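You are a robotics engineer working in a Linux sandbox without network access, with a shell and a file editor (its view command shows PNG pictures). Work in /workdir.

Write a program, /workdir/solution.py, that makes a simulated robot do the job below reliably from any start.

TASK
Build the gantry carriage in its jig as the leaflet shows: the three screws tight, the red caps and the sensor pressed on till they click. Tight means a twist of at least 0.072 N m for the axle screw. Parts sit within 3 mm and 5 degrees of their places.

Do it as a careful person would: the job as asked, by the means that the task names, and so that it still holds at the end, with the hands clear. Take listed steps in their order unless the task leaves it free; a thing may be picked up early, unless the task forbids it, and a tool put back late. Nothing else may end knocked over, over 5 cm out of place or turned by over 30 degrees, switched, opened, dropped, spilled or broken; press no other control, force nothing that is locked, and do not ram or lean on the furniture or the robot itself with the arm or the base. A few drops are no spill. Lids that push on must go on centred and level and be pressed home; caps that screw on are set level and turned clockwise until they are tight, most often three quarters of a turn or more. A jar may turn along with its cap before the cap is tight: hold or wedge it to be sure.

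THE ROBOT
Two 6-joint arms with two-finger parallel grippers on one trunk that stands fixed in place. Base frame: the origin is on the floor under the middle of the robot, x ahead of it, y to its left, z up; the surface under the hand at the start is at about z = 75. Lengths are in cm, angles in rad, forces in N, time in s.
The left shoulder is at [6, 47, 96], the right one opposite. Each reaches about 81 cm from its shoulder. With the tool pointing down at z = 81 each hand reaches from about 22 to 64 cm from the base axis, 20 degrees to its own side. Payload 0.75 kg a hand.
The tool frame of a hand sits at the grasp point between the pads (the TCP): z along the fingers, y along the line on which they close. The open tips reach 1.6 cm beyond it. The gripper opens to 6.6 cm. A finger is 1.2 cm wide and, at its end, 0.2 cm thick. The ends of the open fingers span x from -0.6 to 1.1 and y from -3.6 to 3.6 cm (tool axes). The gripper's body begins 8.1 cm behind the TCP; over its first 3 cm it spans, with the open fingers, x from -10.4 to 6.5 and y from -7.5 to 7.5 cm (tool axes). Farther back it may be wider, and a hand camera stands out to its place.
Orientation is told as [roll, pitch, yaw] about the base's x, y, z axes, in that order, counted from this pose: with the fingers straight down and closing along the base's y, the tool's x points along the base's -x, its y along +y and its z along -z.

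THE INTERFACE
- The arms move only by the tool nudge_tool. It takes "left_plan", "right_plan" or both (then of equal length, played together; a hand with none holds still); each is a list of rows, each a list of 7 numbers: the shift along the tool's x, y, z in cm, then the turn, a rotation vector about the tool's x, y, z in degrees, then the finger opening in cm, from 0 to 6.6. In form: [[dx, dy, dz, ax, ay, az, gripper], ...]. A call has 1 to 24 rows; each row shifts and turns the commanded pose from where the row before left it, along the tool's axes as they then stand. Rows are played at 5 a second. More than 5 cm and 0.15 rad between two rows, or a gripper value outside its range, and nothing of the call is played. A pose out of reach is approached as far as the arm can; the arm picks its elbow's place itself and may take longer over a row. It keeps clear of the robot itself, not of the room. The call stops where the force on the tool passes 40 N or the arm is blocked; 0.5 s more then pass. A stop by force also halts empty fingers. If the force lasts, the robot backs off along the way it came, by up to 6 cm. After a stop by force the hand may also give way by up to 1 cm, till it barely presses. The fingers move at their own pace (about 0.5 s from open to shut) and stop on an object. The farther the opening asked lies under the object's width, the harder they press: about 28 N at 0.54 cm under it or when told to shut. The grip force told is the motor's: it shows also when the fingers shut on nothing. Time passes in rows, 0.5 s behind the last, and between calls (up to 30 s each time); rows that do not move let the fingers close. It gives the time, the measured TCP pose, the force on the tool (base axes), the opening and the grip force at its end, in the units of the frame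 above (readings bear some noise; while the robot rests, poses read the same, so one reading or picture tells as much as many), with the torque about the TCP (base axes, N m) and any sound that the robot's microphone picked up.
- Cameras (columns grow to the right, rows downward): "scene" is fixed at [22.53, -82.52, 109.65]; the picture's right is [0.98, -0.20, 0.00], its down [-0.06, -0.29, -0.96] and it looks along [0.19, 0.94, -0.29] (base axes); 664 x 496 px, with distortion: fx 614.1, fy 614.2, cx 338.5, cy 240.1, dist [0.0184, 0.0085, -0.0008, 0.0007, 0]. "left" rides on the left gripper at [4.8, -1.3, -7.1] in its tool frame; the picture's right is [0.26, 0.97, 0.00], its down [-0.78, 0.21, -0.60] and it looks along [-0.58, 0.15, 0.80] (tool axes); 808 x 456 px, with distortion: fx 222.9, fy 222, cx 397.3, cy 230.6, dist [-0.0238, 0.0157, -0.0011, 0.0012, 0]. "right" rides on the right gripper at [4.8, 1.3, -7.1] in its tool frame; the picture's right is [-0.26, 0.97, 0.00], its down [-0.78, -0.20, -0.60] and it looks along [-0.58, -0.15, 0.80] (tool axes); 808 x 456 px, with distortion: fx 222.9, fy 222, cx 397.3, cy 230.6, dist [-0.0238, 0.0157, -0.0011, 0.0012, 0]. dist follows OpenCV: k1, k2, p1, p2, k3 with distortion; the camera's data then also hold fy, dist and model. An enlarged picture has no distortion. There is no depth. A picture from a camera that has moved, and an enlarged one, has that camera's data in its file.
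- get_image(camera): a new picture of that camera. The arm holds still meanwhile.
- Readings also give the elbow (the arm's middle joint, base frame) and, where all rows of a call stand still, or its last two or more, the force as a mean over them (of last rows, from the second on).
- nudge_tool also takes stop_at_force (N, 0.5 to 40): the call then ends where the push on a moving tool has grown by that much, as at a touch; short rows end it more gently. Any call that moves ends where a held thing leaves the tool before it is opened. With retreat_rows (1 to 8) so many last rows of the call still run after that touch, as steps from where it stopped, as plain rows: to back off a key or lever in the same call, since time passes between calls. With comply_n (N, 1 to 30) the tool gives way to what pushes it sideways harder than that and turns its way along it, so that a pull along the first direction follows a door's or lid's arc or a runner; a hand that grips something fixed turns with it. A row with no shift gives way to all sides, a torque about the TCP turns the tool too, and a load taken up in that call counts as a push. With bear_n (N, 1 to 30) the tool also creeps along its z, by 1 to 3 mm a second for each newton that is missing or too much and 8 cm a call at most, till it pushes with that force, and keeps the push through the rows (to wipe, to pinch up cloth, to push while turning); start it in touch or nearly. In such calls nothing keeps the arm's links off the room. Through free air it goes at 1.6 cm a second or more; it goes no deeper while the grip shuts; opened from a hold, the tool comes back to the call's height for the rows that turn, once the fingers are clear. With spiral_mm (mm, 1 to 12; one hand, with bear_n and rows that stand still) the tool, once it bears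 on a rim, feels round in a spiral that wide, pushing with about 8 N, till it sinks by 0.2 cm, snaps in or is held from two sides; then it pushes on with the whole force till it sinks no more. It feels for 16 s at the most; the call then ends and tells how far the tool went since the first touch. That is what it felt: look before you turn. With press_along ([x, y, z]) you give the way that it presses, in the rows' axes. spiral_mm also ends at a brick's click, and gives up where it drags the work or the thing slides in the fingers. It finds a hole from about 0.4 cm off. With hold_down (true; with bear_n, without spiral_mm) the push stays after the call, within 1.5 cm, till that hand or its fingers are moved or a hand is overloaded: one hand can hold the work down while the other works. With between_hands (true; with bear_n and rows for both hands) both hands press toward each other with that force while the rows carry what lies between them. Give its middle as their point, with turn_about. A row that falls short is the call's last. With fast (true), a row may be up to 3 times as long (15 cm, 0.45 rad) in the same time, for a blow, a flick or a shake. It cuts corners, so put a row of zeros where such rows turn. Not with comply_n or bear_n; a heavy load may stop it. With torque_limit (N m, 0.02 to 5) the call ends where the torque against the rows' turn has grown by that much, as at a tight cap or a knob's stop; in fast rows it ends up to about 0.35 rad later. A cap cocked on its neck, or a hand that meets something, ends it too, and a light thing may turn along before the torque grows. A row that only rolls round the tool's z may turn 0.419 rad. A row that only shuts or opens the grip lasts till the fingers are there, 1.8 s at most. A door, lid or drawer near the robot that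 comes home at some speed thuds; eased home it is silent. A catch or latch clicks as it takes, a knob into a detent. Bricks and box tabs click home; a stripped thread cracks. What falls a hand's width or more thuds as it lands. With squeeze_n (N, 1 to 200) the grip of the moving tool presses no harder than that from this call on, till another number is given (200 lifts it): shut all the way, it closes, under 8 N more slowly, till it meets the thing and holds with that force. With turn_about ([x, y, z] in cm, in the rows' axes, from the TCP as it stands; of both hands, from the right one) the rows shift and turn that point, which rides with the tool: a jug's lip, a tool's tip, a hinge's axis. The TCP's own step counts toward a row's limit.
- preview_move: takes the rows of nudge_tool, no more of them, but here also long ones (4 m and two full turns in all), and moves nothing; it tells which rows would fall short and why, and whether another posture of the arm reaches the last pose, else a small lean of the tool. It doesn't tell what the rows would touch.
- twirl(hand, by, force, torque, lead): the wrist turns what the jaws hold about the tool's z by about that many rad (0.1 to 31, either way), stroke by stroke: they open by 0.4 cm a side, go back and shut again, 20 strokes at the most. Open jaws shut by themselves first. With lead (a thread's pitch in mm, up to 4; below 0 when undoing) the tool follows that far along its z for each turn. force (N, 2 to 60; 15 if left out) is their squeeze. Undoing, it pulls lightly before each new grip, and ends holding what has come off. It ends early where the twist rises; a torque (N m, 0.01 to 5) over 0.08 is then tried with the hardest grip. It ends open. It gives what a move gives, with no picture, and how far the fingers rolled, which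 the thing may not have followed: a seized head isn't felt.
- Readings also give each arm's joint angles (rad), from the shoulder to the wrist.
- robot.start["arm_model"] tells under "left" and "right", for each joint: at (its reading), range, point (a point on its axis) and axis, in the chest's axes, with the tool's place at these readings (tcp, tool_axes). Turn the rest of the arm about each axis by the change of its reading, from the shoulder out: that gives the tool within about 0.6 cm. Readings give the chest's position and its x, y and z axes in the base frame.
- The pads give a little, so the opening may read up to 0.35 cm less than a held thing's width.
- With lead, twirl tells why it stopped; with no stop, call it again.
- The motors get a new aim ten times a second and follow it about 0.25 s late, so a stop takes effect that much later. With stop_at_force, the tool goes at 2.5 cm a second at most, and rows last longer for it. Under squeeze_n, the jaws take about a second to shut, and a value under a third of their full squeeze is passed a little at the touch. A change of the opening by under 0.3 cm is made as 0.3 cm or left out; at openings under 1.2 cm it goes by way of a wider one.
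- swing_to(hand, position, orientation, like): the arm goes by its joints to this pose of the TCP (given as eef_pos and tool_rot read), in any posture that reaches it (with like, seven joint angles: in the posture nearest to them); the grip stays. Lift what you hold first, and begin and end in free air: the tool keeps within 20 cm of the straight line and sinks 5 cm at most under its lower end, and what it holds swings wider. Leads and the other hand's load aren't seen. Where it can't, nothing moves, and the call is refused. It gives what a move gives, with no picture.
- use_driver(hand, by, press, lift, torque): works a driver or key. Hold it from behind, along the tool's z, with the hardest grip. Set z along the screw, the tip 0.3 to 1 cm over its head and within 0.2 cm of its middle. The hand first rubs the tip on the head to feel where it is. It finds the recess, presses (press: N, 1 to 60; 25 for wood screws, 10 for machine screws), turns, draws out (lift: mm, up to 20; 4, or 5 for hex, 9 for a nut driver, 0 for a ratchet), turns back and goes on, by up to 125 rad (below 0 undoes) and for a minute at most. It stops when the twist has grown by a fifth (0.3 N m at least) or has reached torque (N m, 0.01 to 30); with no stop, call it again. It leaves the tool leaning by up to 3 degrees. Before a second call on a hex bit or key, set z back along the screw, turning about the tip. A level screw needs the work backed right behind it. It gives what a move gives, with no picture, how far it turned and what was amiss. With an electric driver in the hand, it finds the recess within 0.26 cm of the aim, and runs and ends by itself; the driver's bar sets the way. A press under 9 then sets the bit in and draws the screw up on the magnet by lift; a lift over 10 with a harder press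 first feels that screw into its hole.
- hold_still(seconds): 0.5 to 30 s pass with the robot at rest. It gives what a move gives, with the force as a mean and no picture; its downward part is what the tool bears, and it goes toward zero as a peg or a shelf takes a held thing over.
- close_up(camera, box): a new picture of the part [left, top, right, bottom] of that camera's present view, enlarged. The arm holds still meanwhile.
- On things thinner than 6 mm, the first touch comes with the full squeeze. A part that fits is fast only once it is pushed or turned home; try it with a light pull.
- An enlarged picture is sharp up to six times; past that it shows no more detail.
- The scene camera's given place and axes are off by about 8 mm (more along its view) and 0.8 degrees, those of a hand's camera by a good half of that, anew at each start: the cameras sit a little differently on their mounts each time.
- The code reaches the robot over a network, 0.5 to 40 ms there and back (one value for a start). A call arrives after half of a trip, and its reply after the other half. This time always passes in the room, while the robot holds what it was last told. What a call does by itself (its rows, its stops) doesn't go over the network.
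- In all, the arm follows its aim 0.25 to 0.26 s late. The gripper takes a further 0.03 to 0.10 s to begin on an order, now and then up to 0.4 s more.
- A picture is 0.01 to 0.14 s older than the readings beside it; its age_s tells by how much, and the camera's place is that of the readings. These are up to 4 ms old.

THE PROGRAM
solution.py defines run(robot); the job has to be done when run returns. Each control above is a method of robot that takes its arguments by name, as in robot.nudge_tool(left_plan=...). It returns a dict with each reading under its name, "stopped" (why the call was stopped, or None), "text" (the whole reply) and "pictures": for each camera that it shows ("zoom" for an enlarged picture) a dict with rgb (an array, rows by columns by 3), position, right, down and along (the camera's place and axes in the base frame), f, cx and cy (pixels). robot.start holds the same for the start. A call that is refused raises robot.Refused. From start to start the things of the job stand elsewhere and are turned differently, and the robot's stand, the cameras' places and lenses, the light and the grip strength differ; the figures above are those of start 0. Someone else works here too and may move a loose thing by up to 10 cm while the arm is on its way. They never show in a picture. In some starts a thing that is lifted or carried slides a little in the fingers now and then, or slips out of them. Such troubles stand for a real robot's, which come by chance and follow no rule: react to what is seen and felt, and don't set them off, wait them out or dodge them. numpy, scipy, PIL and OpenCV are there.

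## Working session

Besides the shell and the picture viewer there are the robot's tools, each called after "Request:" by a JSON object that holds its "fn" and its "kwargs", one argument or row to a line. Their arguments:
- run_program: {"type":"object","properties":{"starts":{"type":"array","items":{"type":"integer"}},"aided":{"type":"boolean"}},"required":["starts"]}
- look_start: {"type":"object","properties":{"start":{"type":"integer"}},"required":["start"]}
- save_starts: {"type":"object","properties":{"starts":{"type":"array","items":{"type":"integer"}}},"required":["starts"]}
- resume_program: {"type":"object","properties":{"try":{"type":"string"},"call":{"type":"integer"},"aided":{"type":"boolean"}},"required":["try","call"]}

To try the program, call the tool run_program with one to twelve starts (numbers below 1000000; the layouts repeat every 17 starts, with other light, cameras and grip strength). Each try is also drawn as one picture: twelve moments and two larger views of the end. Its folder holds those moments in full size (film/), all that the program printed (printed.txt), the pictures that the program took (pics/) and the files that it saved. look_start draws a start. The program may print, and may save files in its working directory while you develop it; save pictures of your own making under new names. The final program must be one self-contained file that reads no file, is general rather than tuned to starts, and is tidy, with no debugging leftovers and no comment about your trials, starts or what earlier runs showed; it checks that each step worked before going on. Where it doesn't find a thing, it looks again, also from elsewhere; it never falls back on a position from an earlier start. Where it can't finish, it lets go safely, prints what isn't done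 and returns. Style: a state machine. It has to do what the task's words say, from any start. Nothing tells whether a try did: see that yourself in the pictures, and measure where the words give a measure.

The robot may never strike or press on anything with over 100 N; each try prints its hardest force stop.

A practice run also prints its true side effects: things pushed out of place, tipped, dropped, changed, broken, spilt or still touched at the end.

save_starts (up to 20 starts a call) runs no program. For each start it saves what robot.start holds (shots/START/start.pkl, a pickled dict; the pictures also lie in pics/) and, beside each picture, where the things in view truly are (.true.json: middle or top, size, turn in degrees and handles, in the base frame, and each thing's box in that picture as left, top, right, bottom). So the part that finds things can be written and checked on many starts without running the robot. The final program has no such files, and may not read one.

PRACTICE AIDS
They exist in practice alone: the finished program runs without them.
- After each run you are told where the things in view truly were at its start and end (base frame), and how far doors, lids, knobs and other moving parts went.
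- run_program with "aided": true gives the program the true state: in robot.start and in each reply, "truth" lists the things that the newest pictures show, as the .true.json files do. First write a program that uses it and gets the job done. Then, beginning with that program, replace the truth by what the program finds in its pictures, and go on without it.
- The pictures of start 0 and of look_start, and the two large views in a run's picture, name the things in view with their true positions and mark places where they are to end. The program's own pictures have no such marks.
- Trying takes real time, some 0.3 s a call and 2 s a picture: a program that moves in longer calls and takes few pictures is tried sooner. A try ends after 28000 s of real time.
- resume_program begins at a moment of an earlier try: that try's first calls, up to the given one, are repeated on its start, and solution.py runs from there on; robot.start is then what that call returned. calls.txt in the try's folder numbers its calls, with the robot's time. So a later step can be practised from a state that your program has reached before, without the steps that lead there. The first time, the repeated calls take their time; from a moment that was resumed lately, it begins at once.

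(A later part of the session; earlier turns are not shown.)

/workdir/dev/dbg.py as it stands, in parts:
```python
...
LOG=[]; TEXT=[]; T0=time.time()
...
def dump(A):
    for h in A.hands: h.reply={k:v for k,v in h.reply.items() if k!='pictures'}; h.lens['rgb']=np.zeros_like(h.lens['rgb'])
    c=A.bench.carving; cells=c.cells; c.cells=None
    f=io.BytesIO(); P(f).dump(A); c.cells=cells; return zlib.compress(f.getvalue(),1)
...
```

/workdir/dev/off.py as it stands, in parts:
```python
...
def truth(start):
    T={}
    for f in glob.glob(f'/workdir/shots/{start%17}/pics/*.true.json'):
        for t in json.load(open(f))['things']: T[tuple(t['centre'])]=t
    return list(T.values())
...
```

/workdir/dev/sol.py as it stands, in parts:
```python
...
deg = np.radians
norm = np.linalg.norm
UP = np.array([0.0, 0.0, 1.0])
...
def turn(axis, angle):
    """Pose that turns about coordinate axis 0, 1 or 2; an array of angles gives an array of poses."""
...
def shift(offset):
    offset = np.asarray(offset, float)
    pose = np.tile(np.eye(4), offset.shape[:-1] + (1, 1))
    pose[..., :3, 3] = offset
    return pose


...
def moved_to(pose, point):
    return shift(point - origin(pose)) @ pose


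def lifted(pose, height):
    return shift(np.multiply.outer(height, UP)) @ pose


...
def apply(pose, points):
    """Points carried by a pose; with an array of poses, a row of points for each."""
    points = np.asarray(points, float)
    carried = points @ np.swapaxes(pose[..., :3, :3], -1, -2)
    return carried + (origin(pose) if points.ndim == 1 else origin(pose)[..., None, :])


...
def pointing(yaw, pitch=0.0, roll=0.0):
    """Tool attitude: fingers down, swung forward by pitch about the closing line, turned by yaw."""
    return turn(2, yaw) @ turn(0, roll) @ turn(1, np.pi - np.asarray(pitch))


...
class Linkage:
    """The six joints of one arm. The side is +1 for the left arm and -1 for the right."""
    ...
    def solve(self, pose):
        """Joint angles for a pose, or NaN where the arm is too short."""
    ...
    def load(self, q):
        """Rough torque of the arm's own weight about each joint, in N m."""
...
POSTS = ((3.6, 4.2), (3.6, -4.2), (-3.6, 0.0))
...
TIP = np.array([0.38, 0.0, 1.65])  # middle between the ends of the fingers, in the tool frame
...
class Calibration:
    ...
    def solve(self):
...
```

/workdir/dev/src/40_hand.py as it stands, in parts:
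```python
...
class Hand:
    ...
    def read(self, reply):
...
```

```bash
cd /workdir; cat dev/src/90_assembly.py; cat dev/dbg.py; cat dev/rs dev/lg dev/build.py dev/ed.py
```

```text
# ---------------------------------------------------------------------------------- state machine

class State(Enum):
    PREPARE = auto()
    NEXT_STEP = auto()
    SEARCH = auto()
    PLAN = auto()
    APPROACH = auto()
    PICK = auto()
    SET_DOWN = auto()
    FIT = auto()
    INSPECT = auto()
    TAKE_STANCE = auto()
    RUN_DOWN = auto()
    TIGHTEN = auto()
    STEP_DONE = auto()
    FINISH = auto()
    DONE = auto()


class Assembly:
    """Each state has a method of its name, which does its work, checks it and returns the next state."""

    def __init__(self, robot):
        self.hands = [Hand(robot, 'left'), Hand(robot, 'right')]
        self.steps = list(leaflet())
        self.state = State.PREPARE
        self.bench = self.step = self.move = self.hand = self.part = self.in_hand = None
        self.searches = 0

    def advance(self):
        self.state = getattr(self, self.state.name.lower())()

    @property
    def support(self):
        """The shape and pose of what the present step's part goes onto."""
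        if self.step.on_plate:
            return PLATE_SHAPE, next(part.pose for part in self.bench.parts if part.kind is PLATE)
        return JIG, self.bench.jig

    def travel(self, hand, posture):
        """Takes a hand to a posture, with the other one out of its way."""
        for other in self.hands:
            if other is not hand and abs(other.posture - parked(other)).max() > 0.1:
                self.go(other, parked(other))
        self.go(hand, posture)

    def go(self, hand, posture):
        held = self.part if self.in_hand is not None and hand is self.hand else None
        surface = gripper_cloud(hand, max(hand.grip, hand.opening))
        if held:
            points = held.kind.shape.points
            surface = np.vstack([surface, cloud(apply(self.in_hand, points[::1 + len(points) // 60]), 0.3, 0.3)])
        relief = Relief(self.bench, held)
        if not np.isfinite(posture).all() or relief.room(hand, posture[None], surface) < -0.3:
            raise Trouble(f'the {hand.name} hand cannot get there')
        way, stride = relief.route(hand, posture, surface)
        print('      way', origin(hand.arm.pose(way)).round().tolist(), stride)  # DEV
        hand.follow(way, stride=stride)
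        hand.rest()

    def sight_support(self):
        """Where the support is as seen from here."""
        picture = self.hand.look()
        shape, pose = self.support
        if self.in_hand is not None:
            self.part.pose = self.hand.pose @ self.in_hand
        options = dict(sigma=spread(0.5, 0.6), screens=self.bench.screens(picture, shape), reach=6)
        match = picture.match(shape, pose, slide=12, **options)
        if match.score < 0.8:
            guesses = [match.pose, *shift(np.vstack([circle(0.35, 0, corners=6), circle(0.7, 0, corners=8)])) @ pose]
            match = picture.best_match(shape, guesses, **options)
        print('    support %.2f' % match.score, 10 * origin(invert(pose) @ match.pose), np.degrees(to_twist(invert(pose) @ match.pose)[:3]))  # DEV
        if match.score < 0.6:
            raise Trouble('the carriage cannot be made out')
        return match.pose

    def sight_held(self, fresh=False):
        """Measures how the part sits between the fingers. An earlier measure stands unless the part has slid."""
        hand, kind = self.hand, self.part.kind
        picture = hand.zoom(apply(hand.pose @ self.in_hand, kind.middle + 1.6 * (kind.shape.points - kind.middle)))
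        pivot, scale = picture.tool @ shift(apply(self.in_hand @ self.move.grasp.pose, TIP)), picture.focal[0] / 10
        options = dict(screens=picture.screens(0.08), pivot=pivot, reach=int(0.07 * scale) + 3)
        crosswise = np.cross(self.in_hand[:3, 2], [0, 1, 0])
        sways, offsets = ((0, -10, 10), (0, -0.1, 0.1)) if kind is SCREW else ((0,), (0,))
        guesses = [pivot @ from_twist(np.r_[deg(sway * crosswise + [0, pitch, 0]), offset, 0, 0]) @ invert(pivot)
                   @ picture.tool @ self.in_hand for pitch in (0, -10, 10) for sway in sways for offset in offsets]
        play = 6 if kind is SCREW else 1
        match = max((picture.best_match(kind.close_shape, guesses[::every], spread((play, 6, play), (0.2, 0.04, 0.08)),
                                        slide=int(slide * scale), **options) for slide, every in ((0, 1), (0.35, len(offsets)))),
                    key=lambda match: match.score)
        print('    held %.2f' % match.score, 10 * (origin(invert(picture.tool) @ match.pose) - origin(self.in_hand)), np.degrees(to_twist(invert(picture.tool) @ match.pose @ invert(self.in_hand))[:3]))  # DEV
        if not fresh:
            unmoved = picture.match(kind.close_shape, guesses[0], spread(0.1, 0.005), **options)
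            print('    unmoved %.2f' % unmoved.score)  # DEV
            if unmoved.score > max(match.score - 0.12, 0.45):
                return
        if match.score < 0.5:
            raise Trouble(f'the {kind.name} does not sit between the fingers')
        self.in_hand = invert(picture.tool) @ match.pose

    def let_go(self):
        self.part.pose = self.hand.pose @ self.in_hand
        self.hand.set_fingers(self.move.grasp.width + GAP)
        self.in_hand = None

    def prepare(self):
        self.bench = Bench(calibrate(self.hands).jig)
        survey(self.hands, self.bench)
        print('parts', [len(self.bench.loose(kind)) for kind in KINDS])  # DEV
        return State.NEXT_STEP

    def next_step(self):
        if not self.steps:
            return State.FINISH
        self.step, self.searches = self.steps[0], 0
        return State.PLAN if self.step.gap is None else State.TAKE_STANCE

    def search(self):
        self.searches += 1
        if self.searches > 2:
            return State.FINISH
        for hand in self.hands:
            self.travel(hand, parked(hand))
        survey(self.hands, self.bench, 4 * np.array([np.cos(2.4 * self.searches), np.sin(2.4 * self.searches)]))
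        return State.PLAN

    def plan(self):
        seat = self.support[1] @ self.step.place
        for relays in (False, True):
            moves = [plan_move(self.hands, Relief(self.bench, part), part, seat, self.step.lead_in, relays)
                     for part in self.bench.loose(self.step.kind)]
            self.move = min(moves, key=lambda move: move.cost, default=None)
            if moves and self.move.cost < (np.inf if relays else RELAY_COST + 2):
                self.hand, self.part = self.move.hand, self.move.part
                print('    move', self.hand.name, self.move.final, '%.1f' % self.move.cost, origin(self.move.source), origin(self.move.target), 'tilts', [round(np.degrees(angle_between((p @ self.move.grasp.pose)[:3, 2], -UP))) for p in (self.move.source, self.move.target)])  # DEV
                return State.APPROACH
        return State.SEARCH

    def sight_part(self):
        """Looks closely at the part to be picked; tells whether it lies as the move assumes."""
        part, kind = self.part, self.part.kind
        picture = self.hand.zoom(part.middle + lathe([(kind.radius + 0.8, z) for z in (-0.8, 0.8)]))
        match = self.bench.locate(picture, kind, [part.pose], 1.0)
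        print('    located %.2f' % match.score, 10 * (origin(match.pose) - origin(part.pose)))  # DEV
        if len(kind.tips) > 1 and match.score < 0.9:
            place = np.r_[apply(match.pose, kind.middle)[:2], self.bench.level]
            other = self.bench.locate(picture, kind, kind.guesses(place, 0), 0.5)
            if other.score > match.score + 0.04 and angle_between(other.pose[:3, 2], part.pose[:3, 2]) > deg(20):
                print('    lies otherwise %.2f %.2f' % (other.score, match.score))  # DEV
                part.pose = other.pose
                return False
        if match.score < 0.55:
            self.bench.parts.remove(part)
            self.bench.scan(self.hand)
            return False
        self.move.source, part.pose = match.pose @ invert(part.pose) @ self.move.source, match.pose
        return True

    def approach(self):
        hand, move = self.hand, self.move
        hand.grip = move.grasp.width + GAP
        self.travel(hand, hand.arm.solve(lifted(move.source @ move.grasp.pose, HOVER)))
        self.bench.scan(hand)
        return State.PICK if self.part in self.bench.parts and self.sight_part() else State.PLAN

    def pick(self):
        hand, move = self.hand, self.move
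        hand.settle(lifted(move.source @ move.grasp.pose, 1.3), across=0.2, height=0.3)
        if self.part.kind is SCREW:
            hand.rest()
            if not self.sight_part():
                return State.PLAN
        tool = move.source @ move.grasp.pose
        hand.step_towards(lifted(tool, 0.5))
        if self.part.kind is SCREW:
            # It lies so low that the fingertips have to graze the mat.
            spare = apply(tool, fingers(0, 0.3).points)[:, 2].min() - apply(move.source, SCREW_SHAPE.points)[:, 2].min()
            hand.settle(lifted(tool, 0.3 - spare), across=0.12, height=0.25, tries=3)
            tool = lifted(tool, -spare)
            hand.step_towards(lifted(tool, -0.15), push=0)
        hand.settle(tool, across=0.15 if self.part.kind is SCREW else 0.1, height=0.1, tries=4, push=0)
        hand.set_fingers(0.0)
        print('    gripped', hand.opening, 10 * hand.miss(tool, TIP)[3:])  # DEV
        if not -0.45 < hand.opening - move.grasp.width < 0.15:
            raise Trouble(f'the {self.part.kind.name} was not gripped')
        self.in_hand = invert(hand.pose) @ move.source
        self.in_hand = shift([0, -apply(self.in_hand, apply(move.grasp.pose, TIP))[1], 0]) @ self.in_hand
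        hand.rise(HOVER)
        hand.rest()
        self.sight_held(fresh=True)
        return State.FIT if move.final else State.SET_DOWN

    def set_down(self):
        hand, target = self.hand, self.move.target
        self.travel(hand, hand.arm.solve(lifted(target @ invert(self.in_hand), HOVER)))
        self.sight_held()
        tool = target @ invert(self.in_hand)
        for rise in (1.5, 0.6, 0.2, -0.1):
            hand.step_towards(lifted(tool, rise), push=0)
        self.let_go()
        hand.rise(HOVER)
        return State.PLAN

    def sight_past_plate(self, tool):
        """Where the jig is, as seen from either side of it, for the plate in the hand hides it from above."""
        sightings = []
        for side in (-11, 11):
            try:
                self.travel(self.hand, self.hand.arm.solve(tool @ shift([0, side, 0])))
                sightings.append(to_twist(invert(self.bench.jig) @ self.sight_support()))
            except Trouble:
                continue
        return self.bench.jig @ from_twist(np.mean(sightings or [np.zeros(6)], 0))

    def fit(self):
        hand, kind, lead_in = self.hand, self.part.kind, self.step.lead_in
        place = invert(self.support[1]) @ self.move.target
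        hover = lifted(self.move.target @ invert(self.in_hand), lead_in + 1.5)
        support = self.sight_past_plate(hover) if kind is PLATE else None
        self.travel(hand, hand.arm.solve(hover))
        self.sight_held()
        for attempt in range(12):
            seat = (support if kind is PLATE else self.sight_support()) @ place
            aside = 0.05 * np.sqrt(max(attempt - 2, 0)) * np.array([np.cos(2.4 * attempt), np.sin(2.4 * attempt), 0])
            tool, point = seat @ invert(self.in_hand), origin(self.in_hand)
            hand.settle(lifted(shift(aside) @ tool, lead_in + 0.25), point, across=0.12, height=0.12, tries=3)
            depth = min(lead_in, 0.45)
            if hand.wobble_towards(lifted(shift(aside) @ tool, lead_in - 0.45), point, 0.1) < 0.45 - depth / 2:
                break
            hand.step_towards(lifted(tool, lead_in + 0.8), point, push=0)
            hand.rest()
            self.sight_held()
        for radius in (0.05, 0.12, 0.2):
            if hand.wobble_towards(lifted(tool, -0.2), point, radius) < 0.4:
                break
        print('    attempts', attempt + 1, 'stays above', -10 * hand.miss(tool, point)[5])  # DEV
        if kind in (CAP, SENSOR):
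            for push in (5, 10, 15, 20, 25, 30):
                hand.follow([hand.arm.solve(tool)], push)
                print('    push', push, 10 * hand.miss(tool, point)[3:], hand.force)  # DEV
            hand.follow([hand.posture], 0)
        self.let_go()
        hand.rise(lead_in + 1.5)
        return State.INSPECT

    def inspect(self):
        hand, part = self.hand, self.part
        hand.rest()
        part.pose = self.support[1] @ self.step.place
        seat = (self.bench.jig if part.kind is PLATE else self.sight_support()) @ self.step.place
        picture = hand.zoom(apply(seat, part.kind.middle + 1.5 * (part.kind.shape.points - part.kind.middle)))
        match = picture.match(part.kind.shape, seat, spread((1, 1, 5), (0.1, 0.1, 0.5)), picture.screens(), reach=14)
        print('    inspected %.2f' % match.score, 10 * origin(invert(seat) @ match.pose), np.degrees(to_twist(invert(seat) @ match.pose)[:3]))  # DEV
        part.fitted = True
        if part.kind is PLATE:
            part.pose = self.bench.jig @ self.step.place
        self.steps.pop(0)
        return State.NEXT_STEP

    def sight_head(self, plate):
        """How far the screw has still to go down."""
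        start = plate @ self.step.place
        picture = self.hand.zoom(apply(start, lathe([(1.0, 0.3), (1.0, 1.8)])))
        match = picture.best_match(SCREW_SHAPE, lifted(start, -np.linspace(0, SCREW_TRAVEL, 4)), spread(1, (0.08, 0.08, 0.2)),
                                   screens=picture.screens() + [(PLATE_SHAPE, plate, 0)], reach=8, slide=10)
        print('    head %.2f' % match.score, origin(invert(start) @ match.pose))  # DEV
        return SCREW_TRAVEL + origin(invert(start) @ match.pose)[2] if match.score > 0.6 else None

    def take_stance(self):
        hole = origin(self.step.place) + PLATE_TOP * UP
        self.part = min((part for part in self.bench.parts if part.fitted),
                        key=lambda part: norm(part.middle - apply(self.support[1], hole)))
        self.wrench = Wrench(self.hands, Relief(self.bench, self.part), apply(self.support[1], hole))
        hand = self.hand = self.wrench.hand
        print('    stance', hand.name, len(self.wrench.attitudes), np.degrees(angle_between(self.wrench.attitudes[0, :3, 2], -UP)))  # DEV
        hand.grip = 2.6
        self.travel(hand, hand.arm.solve(self.wrench.overlook()))
        self.plate = self.sight_support()
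        self.wrench.hole = apply(self.plate, hole)
        self.gap = self.sight_head(self.plate)
        if self.gap is None:
            raise Trouble('the screw is not in its hole')
        hand.grip = Wrench.OPENING
        hand.settle(self.wrench.overlook(1.3), Wrench.AXIS, across=0.15, height=0.2, tries=3)
        return State.RUN_DOWN

    def run_down(self):
        """Turns the screw in as far as the step asks, and sees that it sinks."""
        idle, lowest = 0.0, self.gap
        while idle < 4:
            turns = self.wrench.pinch_stroke(max(self.gap, 0)) / 2 / np.pi
            self.gap -= THREAD_PITCH * turns
            seen = self.sight_head(self.plate)
            self.gap = self.gap if seen is None else (self.gap + seen) / 2
            if self.gap < self.step.gap + 0.03:
                return State.TIGHTEN if self.step.gap == 0 else State.STEP_DONE
            idle, lowest = (0.0, self.gap) if self.gap < lowest - THREAD_PITCH else (idle + max(turns, 0.5), lowest)
        raise Trouble('the screw does not go in')

    def tighten(self):
        """Gives the screw its last twist and measures it twice."""
        twists = []
        for push in (18, 20, 23, 25):
            twists.append(self.wrench.bearing_stroke(push))
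            if twists[-1] < TIGHT / 2:
                return State.RUN_DOWN
            if len(twists) > 1 and np.mean(twists[-2:]) > 1.25 * TIGHT:
                return State.STEP_DONE
        raise Trouble('the screw does not get tight')

    def step_done(self):
        self.hand.rise(2.0)
        self.steps.pop(0)
        return State.NEXT_STEP

    def finish(self):
        for hand in self.hands:
            self.travel(hand, parked(hand))
        return State.DONE


def run(robot):
    assembly = Assembly(robot)
    while assembly.state is not State.DONE:
        assembly.advance()
# development helpers (not part of the final program)
import sys,pickle,time,io,copy,traceback,zlib,builtins; sys.path.insert(0,'/workdir/dev')
import sol
from sol import *
np.set_printoptions(precision=2,suppress=True,linewidth=220)
LOG=[]; TEXT=[]; T0=time.time()
def log(*a):
    f=io.StringIO(); builtins.print(*a,file=f); TEXT.append(f.getvalue())
sol.print=log
_init=Picture.__init__
def init(self,hand,data):
    _init(self,hand,data)
    if data is not hand.lens:
        d=dict(data); d['rgb']=cv2.imencode('.png',d['rgb'],[cv2.IMWRITE_PNG_COMPRESSION,1])[1]
        self.index=len(LOG); LOG.append(dict(hand=hand.name,joints=hand.joints,opening=hand.opening,data=d,cal=hand.calibration,fits=[],time=hand.reply['time_s']))
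        log('      pic #%d'%self.index)
Picture.__init__=init
NAMES={id(s):k.name for k in KINDS for s in (k.shape,k.close_shape)}; NAMES[id(JIG)]='jig'
def note(self,name,m):
    if hasattr(self,'index'): LOG[self.index]['fits'].append((name,m.pose,m.score))
    return m
_match=Picture.match; _ms=Picture.match_screw
Picture.match=lambda self,shape,*a,**k: note(self,NAMES.get(id(shape),'fingers'),_match(self,shape,*a,**k))
Picture.match_screw=lambda self,*a,**k: note(self,'axle screw',_ms(self,*a,**k))
FR=[]; WALL=[]; LIMIT=[900]
_learn=Friction.learn; _follow=Hand.follow
def follow(self,postures,push=None,stride=3.5):
    before=self.joints; aim0=self.aim; _follow(self,postures,push,stride)
    FR.append(dict(hand=self.name,before=before,aim0=aim0,after=self.joints,aim=self.aim,push=push,want=postures[-1]-self.correction(self.joints),prev=postures[-2]-self.correction(self.joints) if len(postures)>1 else before,load=self.arm.load(self.joints),time=self.reply['time_s'],force=self.force))
Hand.follow=follow
class Proxy:
    def __init__(s,robot,calls=0): s.robot=robot; s.calls=calls; s.start=robot.start; s.Refused=robot.Refused; s.time=0
    def __getattr__(s,name):
        def f(**k):
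            if time.time()-T0>LIMIT[0]: raise RuntimeError('watchdog')
            s.calls+=1; t0=time.time(); r=getattr(s.robot,name)(**k); WALL.append((s.calls,name,r.get('time_s',s.time)-s.time,time.time()-t0)); s.time=r.get('time_s',s.time)
            if 'sound' in r['text'].lower() or 'click' in r['text'].lower() or r['stopped']: log('      !!',s.calls,r['stopped'],[l for l in r['text'].splitlines() if 'sound' in l.lower() or 'click' in l.lower()])
            return r
        return f
class P(pickle.Pickler):
    def persistent_id(s,o):
        if isinstance(o,Proxy): return 'robot'
        if isinstance(o,Kind): return 'K'+o.name
        if isinstance(o,State): return 'S'+o.name
class U(pickle.Unpickler):
    def persistent_load(s,i): return s.proxy if i=='robot' else State[i[1:]] if i[0]=='S' else next(k for k in KINDS if k.name==i[1:])
def dump(A):
    for h in A.hands: h.reply={k:v for k,v in h.reply.items() if k!='pictures'}; h.lens['rgb']=np.zeros_like(h.lens['rgb'])
    c=A.bench.carving; cells=c.cells; c.cells=None
    f=io.BytesIO(); P(f).dump(A); c.cells=cells; return zlib.compress(f.getvalue(),1)
def load(run,call,proxy=None):
    u=U(io.BytesIO(zlib.decompress(pickle.load(open(f'/workdir/runs/{run}/marks.pkl','rb'))[call]))); u.proxy=proxy; A=u.load()
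    A.bench.carving.cells=Carving(A.bench.level).cells
    S={x.name:x for x in leaflet()}; A.steps=list(S.values())[list(S).index(A.steps[0].name):] if A.steps else []; A.step=A.step and S[A.step.name]
    class R0: start=pickle.load(open(f'/workdir/runs/{run}/data.pkl','rb'))['start']
    F=Assembly(R0)
    if 'hand' not in vars(A) and A.move: A.hand,A.part=A.move.hand,A.move.part
    for h in A.hands:
        if h.friction.state.shape!=Friction().state.shape: h.friction=Friction()
    for new,old in ((F,A),*zip(F.hands,A.hands)):
        for k,v in vars(new).items():
            if not hasattr(old,k): setattr(old,k,v)
    return A
def drive(robot,resume=None,until=lambda A:False,extra=None,pre=None):
    R=Proxy(robot,resume[-1] if resume else 0); marks={}; A=load(*resume[:2],R) if resume else Assembly(R)
    if resume and len(resume)>2:
        for h in A.hands: h.read(robot.start); h.aim=h.resting_aim()
    if resume:
        for h in A.hands: h.reply['time_s']=0
    if pre: pre(A)
    try:
        while A.state is not State.DONE and not until(A):
            if A.bench: marks[R.calls]=dump(A)
            log(A.state.name,'call',R.calls,'t',R.time,'w',round(time.time()-T0),A.step.name if A.step and A.state.name in('PLAN','TAKE_STANCE') else '')
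            A.advance()
        if extra: marks[R.calls]=dump(A); log('EXTRA call',R.calls); extra(A)
    except Trouble as e: log('TROUBLE',e)
    except Exception: log(traceback.format_exc()[-500:])
    finally:
        open('log.txt','w').write(''.join(TEXT)); pickle.dump(marks,open('marks.pkl','wb')); pickle.dump(FR,open('fr.pkl','wb')); pickle.dump(WALL,open('wall.pkl','wb'))
        start=dict(robot.start)
        if resume: start=pickle.load(open(f'/workdir/runs/{resume[0]}/data.pkl','rb'))['start']
        pickle.dump(dict(pics=LOG,start=start,**(dict(parts=[(p.kind.name,p.pose) for p in A.bench.parts],jig=A.bench.jig,heights=A.bench.carving.heights()) if A.bench else dict(jig=None))),open('data.pkl','wb'))
        print('left',len(A.steps),A.state.name,'calls',R.calls,'cpu',round(time.process_time()),'wall',round(time.time()-T0),'|',TEXT[-1].strip()[-150:])
#!/bin/bash
# rs RUN CALL 'until-expression' 'statement run first'
cd /workdir; python3 dev/build.py
if [ "$1" = 0 ]; then R=None; else R="('$1',$2)"; fi
cat > solution.py <<EOT
import sys; sys.path.insert(0,'/workdir/dev')
from dbg import *
def pre(A): ${4:-pass}
def run(robot): drive(robot,$R,until=lambda A:${3:-False},pre=pre)
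EOT
#!/bin/bash
# lg RUN [from-pattern] : the log without servo steps
sed -n "/${2:-.}/,\$p" /workdir/runs/$1/log.txt | grep -v "^      ${3:-step}" | awk '/^      pic/{p=$2;next} /^(      way|APPROACH|PICK|NEXT_STEP|INSPECT)/{next} {sub(/^ +/," ");gsub(/ +/," ");print $0 (p?" " p:"");p=""}' | cut -c1-150
import glob,sys
s=''.join(open(f).read() for f in sorted(glob.glob('/workdir/dev/src/*.py'))).rstrip()+'\n'
open('/workdir/dev/sol.py','w').write(s)
if 'final' in sys.argv:
    open('/workdir/solution.py','w').write(''.join(l for l in s.splitlines(True) if not l.rstrip().endswith('# DEV')))
# tiny patch helper: ed('20', old, new)
import glob
def ed(n,old,new,count=1):
    p=glob.glob(f'/workdir/dev/src/{n}*.py')[0]; s=open(p).read()
    assert old in s,('NOT FOUND',n,old[:70])
    open(p,'w').write(s.replace(old,new,count) if count else s.replace(old,new))
def cut(n,start,end,new):
    p=glob.glob(f'/workdir/dev/src/{n}*.py')[0]; s=open(p).read()
    a=s.index(start); b=s.index(end,a+1) if end else len(s)
    open(p,'w').write(s[:a]+new+s[b:])
```

```bash
cd /workdir; cat dev/off.py; ls shots | tr '\n' ' '; cat dev/t7.py; ls runs | tr '\n' ' '
```

```text
# offline helpers: replay saved pictures
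import sys,pickle,json,glob,time; sys.path.insert(0,'/workdir/dev')
from sol import *
np.set_printoptions(precision=2,suppress=True,linewidth=220)
KN={k.name:k for k in KINDS}
class Run:
    def __init__(s,run):
        s.D=pickle.load(open(f'/workdir/runs/{run}/data.pkl','rb')); s.start=s.D['start']; s.no=int(run.split('start')[1])
        s.H={n:Hand(s,n) for n in('left','right')}; s.L=s.D['pics']
    def pic(s,i,last=False):
        p=s.L[i]; h=s.H[p['hand']]; h.joints=p['joints']; h.opening=p['opening']
        h.calibration=[q for q in s.L if q['hand']==p['hand']][-1]['cal'] if last else p['cal']
        d=dict(p['data']); d['rgb']=cv2.imdecode(d['rgb'],1); return Picture(h,d)
    def show(s,i,gamma=1,best=True):
        p=s.pic(i); im=(255*(p.data['rgb']/255.)**gamma).astype('u1'); F={}
        for n,pose,sc in s.L[i]['fits']:
            if n not in F or sc>F[n][1] or not best: F[n]=(pose,sc)
        for k,(n,(pose,sc)) in enumerate(F.items()):
            draw(p,JIG if n=='jig' else fingers(p.opening) if n=='fingers' else KN[n].close_shape,pose,im)
            cv2.putText(im,f'{n} {sc:.2f}',(5,50+25*k),0,.8,(255,255,0),2)
        cv2.putText(im,f'#{i} {p.hand.name} t={s.L[i]["time"]}',(5,22),0,.8,(255,255,0),2)
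        return im
def truth(start):
    T={}
    for f in glob.glob(f'/workdir/shots/{start%17}/pics/*.true.json'):
        for t in json.load(open(f))['things']: T[tuple(t['centre'])]=t
    return list(T.values())
def mont(ims,f='/workdir/v/a.png',cols=3,w=None):
    ims=[np.clip(i,0,255).astype('u1') for i in ims]
    if w: ims=[cv2.resize(i,(w,int(w*ims[0].shape[0]/ims[0].shape[1])),interpolation=cv2.INTER_AREA) for i in ims]
    ims+=[ims[0]*0]*(-len(ims)%cols)
    cv2.imwrite(f,np.vstack([np.hstack(ims[k:k+cols]) for k in range(0,len(ims),cols)])[:,:,::-1])
def draw(p,shape,pose,im=None,col=(255,255,0),screens=()):
    im=p.data['rgb'].copy() if im is None else im
    for u in p.edge_points(shape,pose,screens)[1]: cv2.circle(im,(int(round(u[0])),int(round(u[1]))),1 if p.focal[0]>500 else 0,col,-1)
    return im
if __name__=='__main__':
    # off.py RUN indices cols width gamma
    R=Run(sys.argv[1]); I=eval('np.r_[%s]'%sys.argv[2]); a=sys.argv[3:]+[3,600,1][len(sys.argv)-3:]
    mont([R.show(i%len(R.L),float(a[2])) for i in I],cols=int(a[0]),w=int(a[1]))
0 1 10 11 12 13 14 15 16 2 3 4 5 6 7 8 9 # offline planning check on surveyed benches
from off import *
for run in sys.argv[1:]:
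    R=Run(run); D=R.D; hands=list(R.H.values())
    B=Bench(D['jig']); B.parts=[Part(KN[n],p) for n,p in D['parts']]
    for i,p in enumerate(R.L):
        if 'dist' in p['data'] and np.any(p['data']['dist']) and p['cal'].any(): B.carving.add(R.pic(i))
    for p in B.parts: B.carving.explain(p.kind.shape,p.pose)
    for h in hands: h.calibration=np.zeros(18); h.joints=parked(h)
    print(run,len(B.parts)); plate=None
    for s in leaflet():
        t0=time.time(); seat=(B.jig@shift(4.4*UP) if s.on_plate else B.jig)@s.place
        if not B.loose(s.kind): print('  none',s.name); continue
        for relay in (0,1):
            m=min((plan_move(hands,Relief(B,p),p,seat,s.lead_in,relay) for p in B.loose(s.kind)),key=lambda m:m.cost)
            if m.cost<RELAY_COST+2: break
        h=m.hand; a,b=m.source@m.grasp.pose,m.target@m.grasp.pose
        f=lambda T:'tilt %2.0f view %2.0f q6 %4.1f'%(np.degrees(angle_between(T[:3,2],-UP)),np.degrees(angle_between(apply(T,TIP)-origin(T@h.mount()),-UP)),h.arm.solve(T)[5])
        r=''
        if np.isfinite(m.cost):
          try:
            rel=Relief(B,m.part); c=gripper_cloud(h,m.grasp.width+GAP)
            for T in (shift(HOVER*UP)@a,shift((s.lead_in+1.5)*UP)@b):
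                q=h.arm.solve(T); w=rel.route(h,q,c); h.joints=q; r+=' z%.0f'%(origin(h.arm.pose(w))[:2,2].min()-75)
          except Trouble as e: r+=str(e)
        print('  %-14s %-5s %d %5.1f'%(s.kind.name,h.name,m.final,m.cost),origin(m.source)[:2].round(),f(a),'|',f(b),r,'%.1fs'%(time.time()-t0))
        m.part.pose=seat; m.part.fitted=True
002_start0 003_start0 004_start0 005_start0 006_start0 007_start0 008_start0 009_start0 010_start0 010_start20 011_start20 012_start20 013_start20 014_start0 014_start20 014_start23 014_start33 015_start18 015_start19 015_start21 015_start22 016_start0 017_start0 018_start0 019_start0 020_start0 021_start0 022_start0 023_start0 024_start0 025_start0 026_start0 027_start1 027_start2 027_start3 028_start0 029_start0 030_start0 031_start0 032_start0 033_start0 034_start0 035_start0 036_start0 037_start0 038_start0 039_start0 040_start0 041_start0 042_start0 043_start0 
```

```bash
cd /workdir; cat dev/t22.py | head -50; ls runs/043_start0; cat runs/043_start0/solution.py 2>/dev/null | head -80; cat solution.py | head -80
```

```text
from off import *
R=Run('032_start0')
pl=[p for n,p in R.D['parts'] if n=='tool plate'][0]
ims=[]
for i in (0,2):
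    p=R.pic(i); print(p.joints, p.hand.calibration*100)
    for sl in (12,25,40):
        m=p.match(PLATE_SHAPE,pl,spread(0.5,0.6),p.screens(),reach=6,slide=sl)
        print(sl,round(m.score,2),10*origin(invert(pl)@m.pose),np.degrees(to_twist(invert(pl)@m.pose)[:3]))
    ims.append(draw(p,PLATE_SHAPE,pl,draw(p,PLATE_SHAPE,m.pose),(255,0,0)))
mont(ims,cols=2)
calls.txt
data.pkl
film
film.png
fr.pkl
log.txt
marks.pkl
pics
printed.txt
solution.py
wall.pkl
import sys; sys.path.insert(0,'/workdir/dev')
from dbg import *
def exp(A):
    hole = A.step.place[:3, 3] + PLATE_TOP * UP
    A.part = min((part for part in A.bench.parts if part.fitted), key=lambda part: norm(part.middle - apply(A.support[1], hole)))
    plate=A.support[1]@shift([0.074,-0.083,-0.088])
    W=Wrench(A.hands, Relief(A.bench, A.part), apply(plate, hole)); h=W.hand; h.grip=1.6; h.anchor()
    def T():
        t=h.robot.get_image(camera='left')['truth']; t=t['things'] if isinstance(t,dict) else t
        return [x['yaw'] for x in t if x['name']=='axle screw' and x['centre'][2]>79]
    def free(): h.grip=1.6; h.robot.nudge_tool(left_plan=[[0,0,0,0,0,0,1.6]]); h.anchor()
    def roll(n,a,P,**o):
        h.read(h.robot.nudge_tool(left_plan=n*[[0,0,0,0,0,np.degrees(a),h.grip]],turn_about=list(P),**o)); return h.reply['stopped']
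    P=np.array([0.3,0,1.65])
    def pinch(k=25):
        g=W.tool(W.attitudes[k],0.12,P); h.grip=1.6
        h.spin(h.arm.sign*(h.arm.solve(g)[5]-h.posture[5])); h.settle(g,P,across=0.07,height=0.05,push=0,tries=8); h.set_fingers(0.0); h.play([h.bearing_aim(1)])
    def loosen():
        pinch(); y=T()[0]
        if y<76: roll(4,-np.radians(82-y)/4,P)
        free()
    def press(push,P,att,opening):
        g=W.tool(att,0.45,P); h.rise(0.9); h.grip=opening
        h.follow([h.arm.solve(lifted(g,0.5))],0); h.settle(lifted(g,0.2),P,across=0.06,height=0.1,tries=8,push=0)
        h.step_towards(lifted(g,-0.05),P,push=2); h.play([h.bearing_aim(push)]); return g
    for L in (0.03,0.05):
        pinch(); y=T(); s=roll(24,0.028,P,torque_limit=L); log('pinch limit',L,y,T(),h.twist.round(2),s and s[:60]); free(); loosen()
    for L in (0.05,0.08):
        press(20,P,W.attitudes[25],0.0); y=T(); s=roll(24,0.03,P,torque_limit=L); log('press limit',L,y,T(),h.twist.round(2),s and s[:60]); h.anchor(0.6); h.grip=1.6; h.set_fingers(1.6); loosen()
    Wrench.least=11; W2=Wrench(A.hands, Relief(A.bench, A.part), apply(plate, hole))
    for x,op in ((0.8,0.45),(0.65,0.45),(0.8,0.65)):
        Q=np.array([x,0,1.65]); g=press(20,Q,W2.attitudes[23],op); y=T(); m0=h.miss(g,Q)[3:]@h.pose[:3,:3]
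        roll(6,0.13,Q); log('corner',x,op,h.opening,y,T(),h.twist.round(2),10*m0,10*h.miss(g,Q)[3:]@h.pose[:3,:3]); h.anchor(0.6); h.set_fingers(1.6)
        h.follow([h.arm.solve(W.tool(W.attitudes[25],1.0,P))],0); loosen()
def run(robot): drive(robot,('034_start0',556,609),until=lambda A:True,extra=exp)
import sys; sys.path.insert(0,'/workdir/dev')
from dbg import *
def exp(A):
    hole = A.step.place[:3, 3] + PLATE_TOP * UP
    A.part = min((part for part in A.bench.parts if part.fitted), key=lambda part: norm(part.middle - apply(A.support[1], hole)))
    plate=A.support[1]@shift([0.074,-0.083,-0.088])
    W=Wrench(A.hands, Relief(A.bench, A.part), apply(plate, hole)); h=W.hand; h.grip=1.6; h.anchor()
    def T():
        t=h.robot.get_image(camera='left')['truth']; t=t['things'] if isinstance(t,dict) else t
        return [x['yaw'] for x in t if x['name']=='axle screw' and x['centre'][2]>79]
    def free(): h.grip=1.6; h.robot.nudge_tool(left_plan=[[0,0,0,0,0,0,1.6]]); h.anchor()
    def roll(n,a,P,**o):
        h.read(h.robot.nudge_tool(left_plan=n*[[0,0,0,0,0,np.degrees(a),h.grip]],turn_about=list(P),**o)); return h.reply['stopped']
    P=np.array([0.3,0,1.65])
    def pinch(k=25):
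        g=W.tool(W.attitudes[k],0.12,P); h.grip=1.6
        h.spin(h.arm.sign*(h.arm.solve(g)[5]-h.posture[5])); h.settle(g,P,across=0.07,height=0.05,push=0,tries=8); h.set_fingers(0.0); h.play([h.bearing_aim(1)])
    def loosen():
        pinch(); y=T()[0]
        if y<76: roll(4,-np.radians(82-y)/4,P)
        free()
    def press(push,P,att,opening):
        g=W.tool(att,0.45,P); h.rise(0.9); h.grip=opening
        h.follow([h.arm.solve(lifted(g,0.5))],0); h.settle(lifted(g,0.2),P,across=0.06,height=0.1,tries=8,push=0)
        h.step_towards(lifted(g,-0.05),P,push=2); h.play([h.bearing_aim(push)]); return g
    for L in (0.03,0.05):
        pinch(); y=T(); s=roll(24,0.028,P,torque_limit=L); log('pinch limit',L,y,T(),h.twist.round(2),s and s[:60]); free(); loosen()
    for L in (0.05,0.08):
        press(20,P,W.attitudes[25],0.0); y=T(); s=roll(24,0.03,P,torque_limit=L); log('press limit',L,y,T(),h.twist.round(2),s and s[:60]); h.anchor(0.6); h.grip=1.6; h.set_fingers(1.6); loosen()
    Wrench.least=11; W2=Wrench(A.hands, Relief(A.bench, A.part), apply(plate, hole))
    for x,op in ((0.8,0.45),(0.65,0.45),(0.8,0.65)):
        Q=np.array([x,0,1.65]); g=press(20,Q,W2.attitudes[23],op); y=T(); m0=h.miss(g,Q)[3:]@h.pose[:3,:3]
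        roll(6,0.13,Q); log('corner',x,op,h.opening,y,T(),h.twist.round(2),10*m0,10*h.miss(g,Q)[3:]@h.pose[:3,:3]); h.anchor(0.6); h.set_fingers(1.6)
        h.follow([h.arm.solve(W.tool(W.attitudes[25],1.0,P))],0); loosen()
def run(robot): drive(robot,('034_start0',556,609),until=lambda A:True,extra=exp)
```

```bash
cd /workdir; cat > dev/u1.py <<'EOF'
from off import *
for s in range(17):
    T=truth(s)
    j=[t for t in T if 'jig' in t['name']]
    if s==0: print(set(t['name'] for t in T)); print(j)
    if not j: print(s,'no jig'); continue
    j=j[0]; c=np.array(j['centre']); yaw=deg(j['yaw'])
    out=[]
    for p in POSTS:
        P=apply(shift([*c[:2],75])@turn(2,yaw),np.array([*p,5.1]))
        d=[norm(P[:2]-[6,47*sd]) for sd in (1,-1)]
        out.append('%.1f'%min(d))
    print(s,c.round(1),j['yaw'],out)
L=Linkage(1)
for r in (52,54,56,57,58,59,60,61,62):
    row=[]
    for lean in (0,3,6,9,12,15):
        tool=moved_to(pointing(0,deg(lean)),np.array([6+r,47,80.25]))@shift(-TIP[2]*UP)
        q=L.solve(tool); q2=L.solve(lifted(tool,3)); row.append('%.2f/%.2f'%(q[2],q2[2]))
    print(r,row)
import pickle
st=pickle.load(open('/workdir/shots/0/start.pkl','rb'))
print([j['range'] for j in st['arm_model']['left']['joints']] if 'joints' in st['arm_model']['left'] else st['arm_model']['left'])
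EOF
cd dev; python3 u1.py
```

```text
{'guide wheel', 'tool plate', 'idler cap', 'hexagon spacer', 'axle screw', 'belt idler', 'round spacer'}
[]
0 no jig
1 no jig
2 no jig
3 no jig
4 no jig
5 no jig
6 no jig
7 no jig
8 no jig
9 no jig
10 no jig
11 no jig
12 no jig
13 no jig
14 no jig
15 no jig
16 no jig
52 ['1.25/1.23', '1.33/1.30', '1.39/1.37', '1.46/1.43', '1.52/1.50', '1.58/1.56']
54 ['1.12/1.09', '1.20/1.17', '1.27/1.24', '1.34/1.32', '1.41/1.39', '1.47/1.45']
56 ['0.95/0.92', '1.05/1.02', '1.14/1.11', '1.22/1.19', '1.29/1.26', '1.36/1.33']
57 ['0.86/0.82', '0.97/0.93', '1.06/1.03', '1.15/1.12', '1.22/1.20', '1.30/1.27']
58 ['0.75/0.70', '0.87/0.83', '0.98/0.94', '1.07/1.04', '1.16/1.13', '1.23/1.21']
59 ['0.61/0.55', '0.77/0.72', '0.89/0.85', '0.99/0.96', '1.08/1.05', '1.16/1.14']
60 ['0.40/nan', '0.63/0.57', '0.78/0.74', '0.90/0.86', '1.00/0.97', '1.09/1.06']
61 ['nan/nan', '0.44/0.30', '0.65/0.60', '0.80/0.75', '0.91/0.88', '1.01/0.98']
62 ['nan/nan', 'nan/nan', '0.47/0.37', '0.67/0.62', '0.81/0.77', '0.92/0.89']
{'at': [0.90111, 0.27157, 0.00017, 1.3446, 0.00035, 1.54706, 0.89692], 'range': [[-3.05433, 3.05433], [-1.81514, 1.22173], [0.0, 0.0], [0.03491, 3.10669], [-3.05433, 3.05433], [-1.8326, 2.19911], [-3.05433, 3.05433]], 'point': [[6.0, 47.0, -4.8], [6.0, 47.0, 0.0], [6.0, 47.0, 0.0], [14.56, 36.19, 27.3], [26.96, 20.53, 26.4], [33.16, 12.7, 25.95], [33.02, 12.87, 15.47]], 'axis': [[0.0, 0.0, -1.0], [0.784, 0.6208, 0.0], [0.0, 0.0, 0.0], [0.784, 0.6208, 0.0], [-0.6201, 0.7832, 0.0453], [0.784, 0.6208, -0.0003], [0.0136, -0.0167, 0.9998]], 'slides': [False, False, False, False, False, False, False], 'tcp': [32.9, 13.03, 5.98], 'tool_axes': [[-0.9999, 0.0032, 0.0129], [0.0034, 0.9999, 0.0167], [-0.0128, 0.0167, -0.9998]]}
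```

```bash
cd /workdir; python3 - <<'EOF'
s=open('dev/dbg.py').read()
s=s.replace("FR=[]; WALL=[];","FR=[]; WALL=[]; TRUTH=[];")
s=s.replace("            if 'sound' in r['text'].lower()","            if r.get('truth') and r.get('pictures'): t=r['truth']; TRUTH.append((len(LOG),s.calls,t['things'] if isinstance(t,dict) else t))\n            if 'sound' in r['text'].lower()")
s=s.replace("pickle.dump(dict(pics=LOG,start=start,","pickle.dump(dict(pics=LOG,start=start,truth=TRUTH,")
open('dev/dbg.py','w').write(s)
EOF
dev/rs 0 0 "A.state is State.NEXT_STEP" "LIMIT[0]=3000"; cat solution.py; df -h /workdir | tail -1; free -g; du -sh runs
```

```text
import sys; sys.path.insert(0,'/workdir/dev')
from dbg import *
def pre(A): LIMIT[0]=3000
def run(robot): drive(robot,None,until=lambda A:A.state is State.NEXT_STEP,pre=pre)
/dev/vda        252G  3.4G   78G   5% /
               total        used        free      shared  buff/cache   available
Mem:               3           0           3           0           0           3
Swap:              0           0           0
1.9G	runs
```

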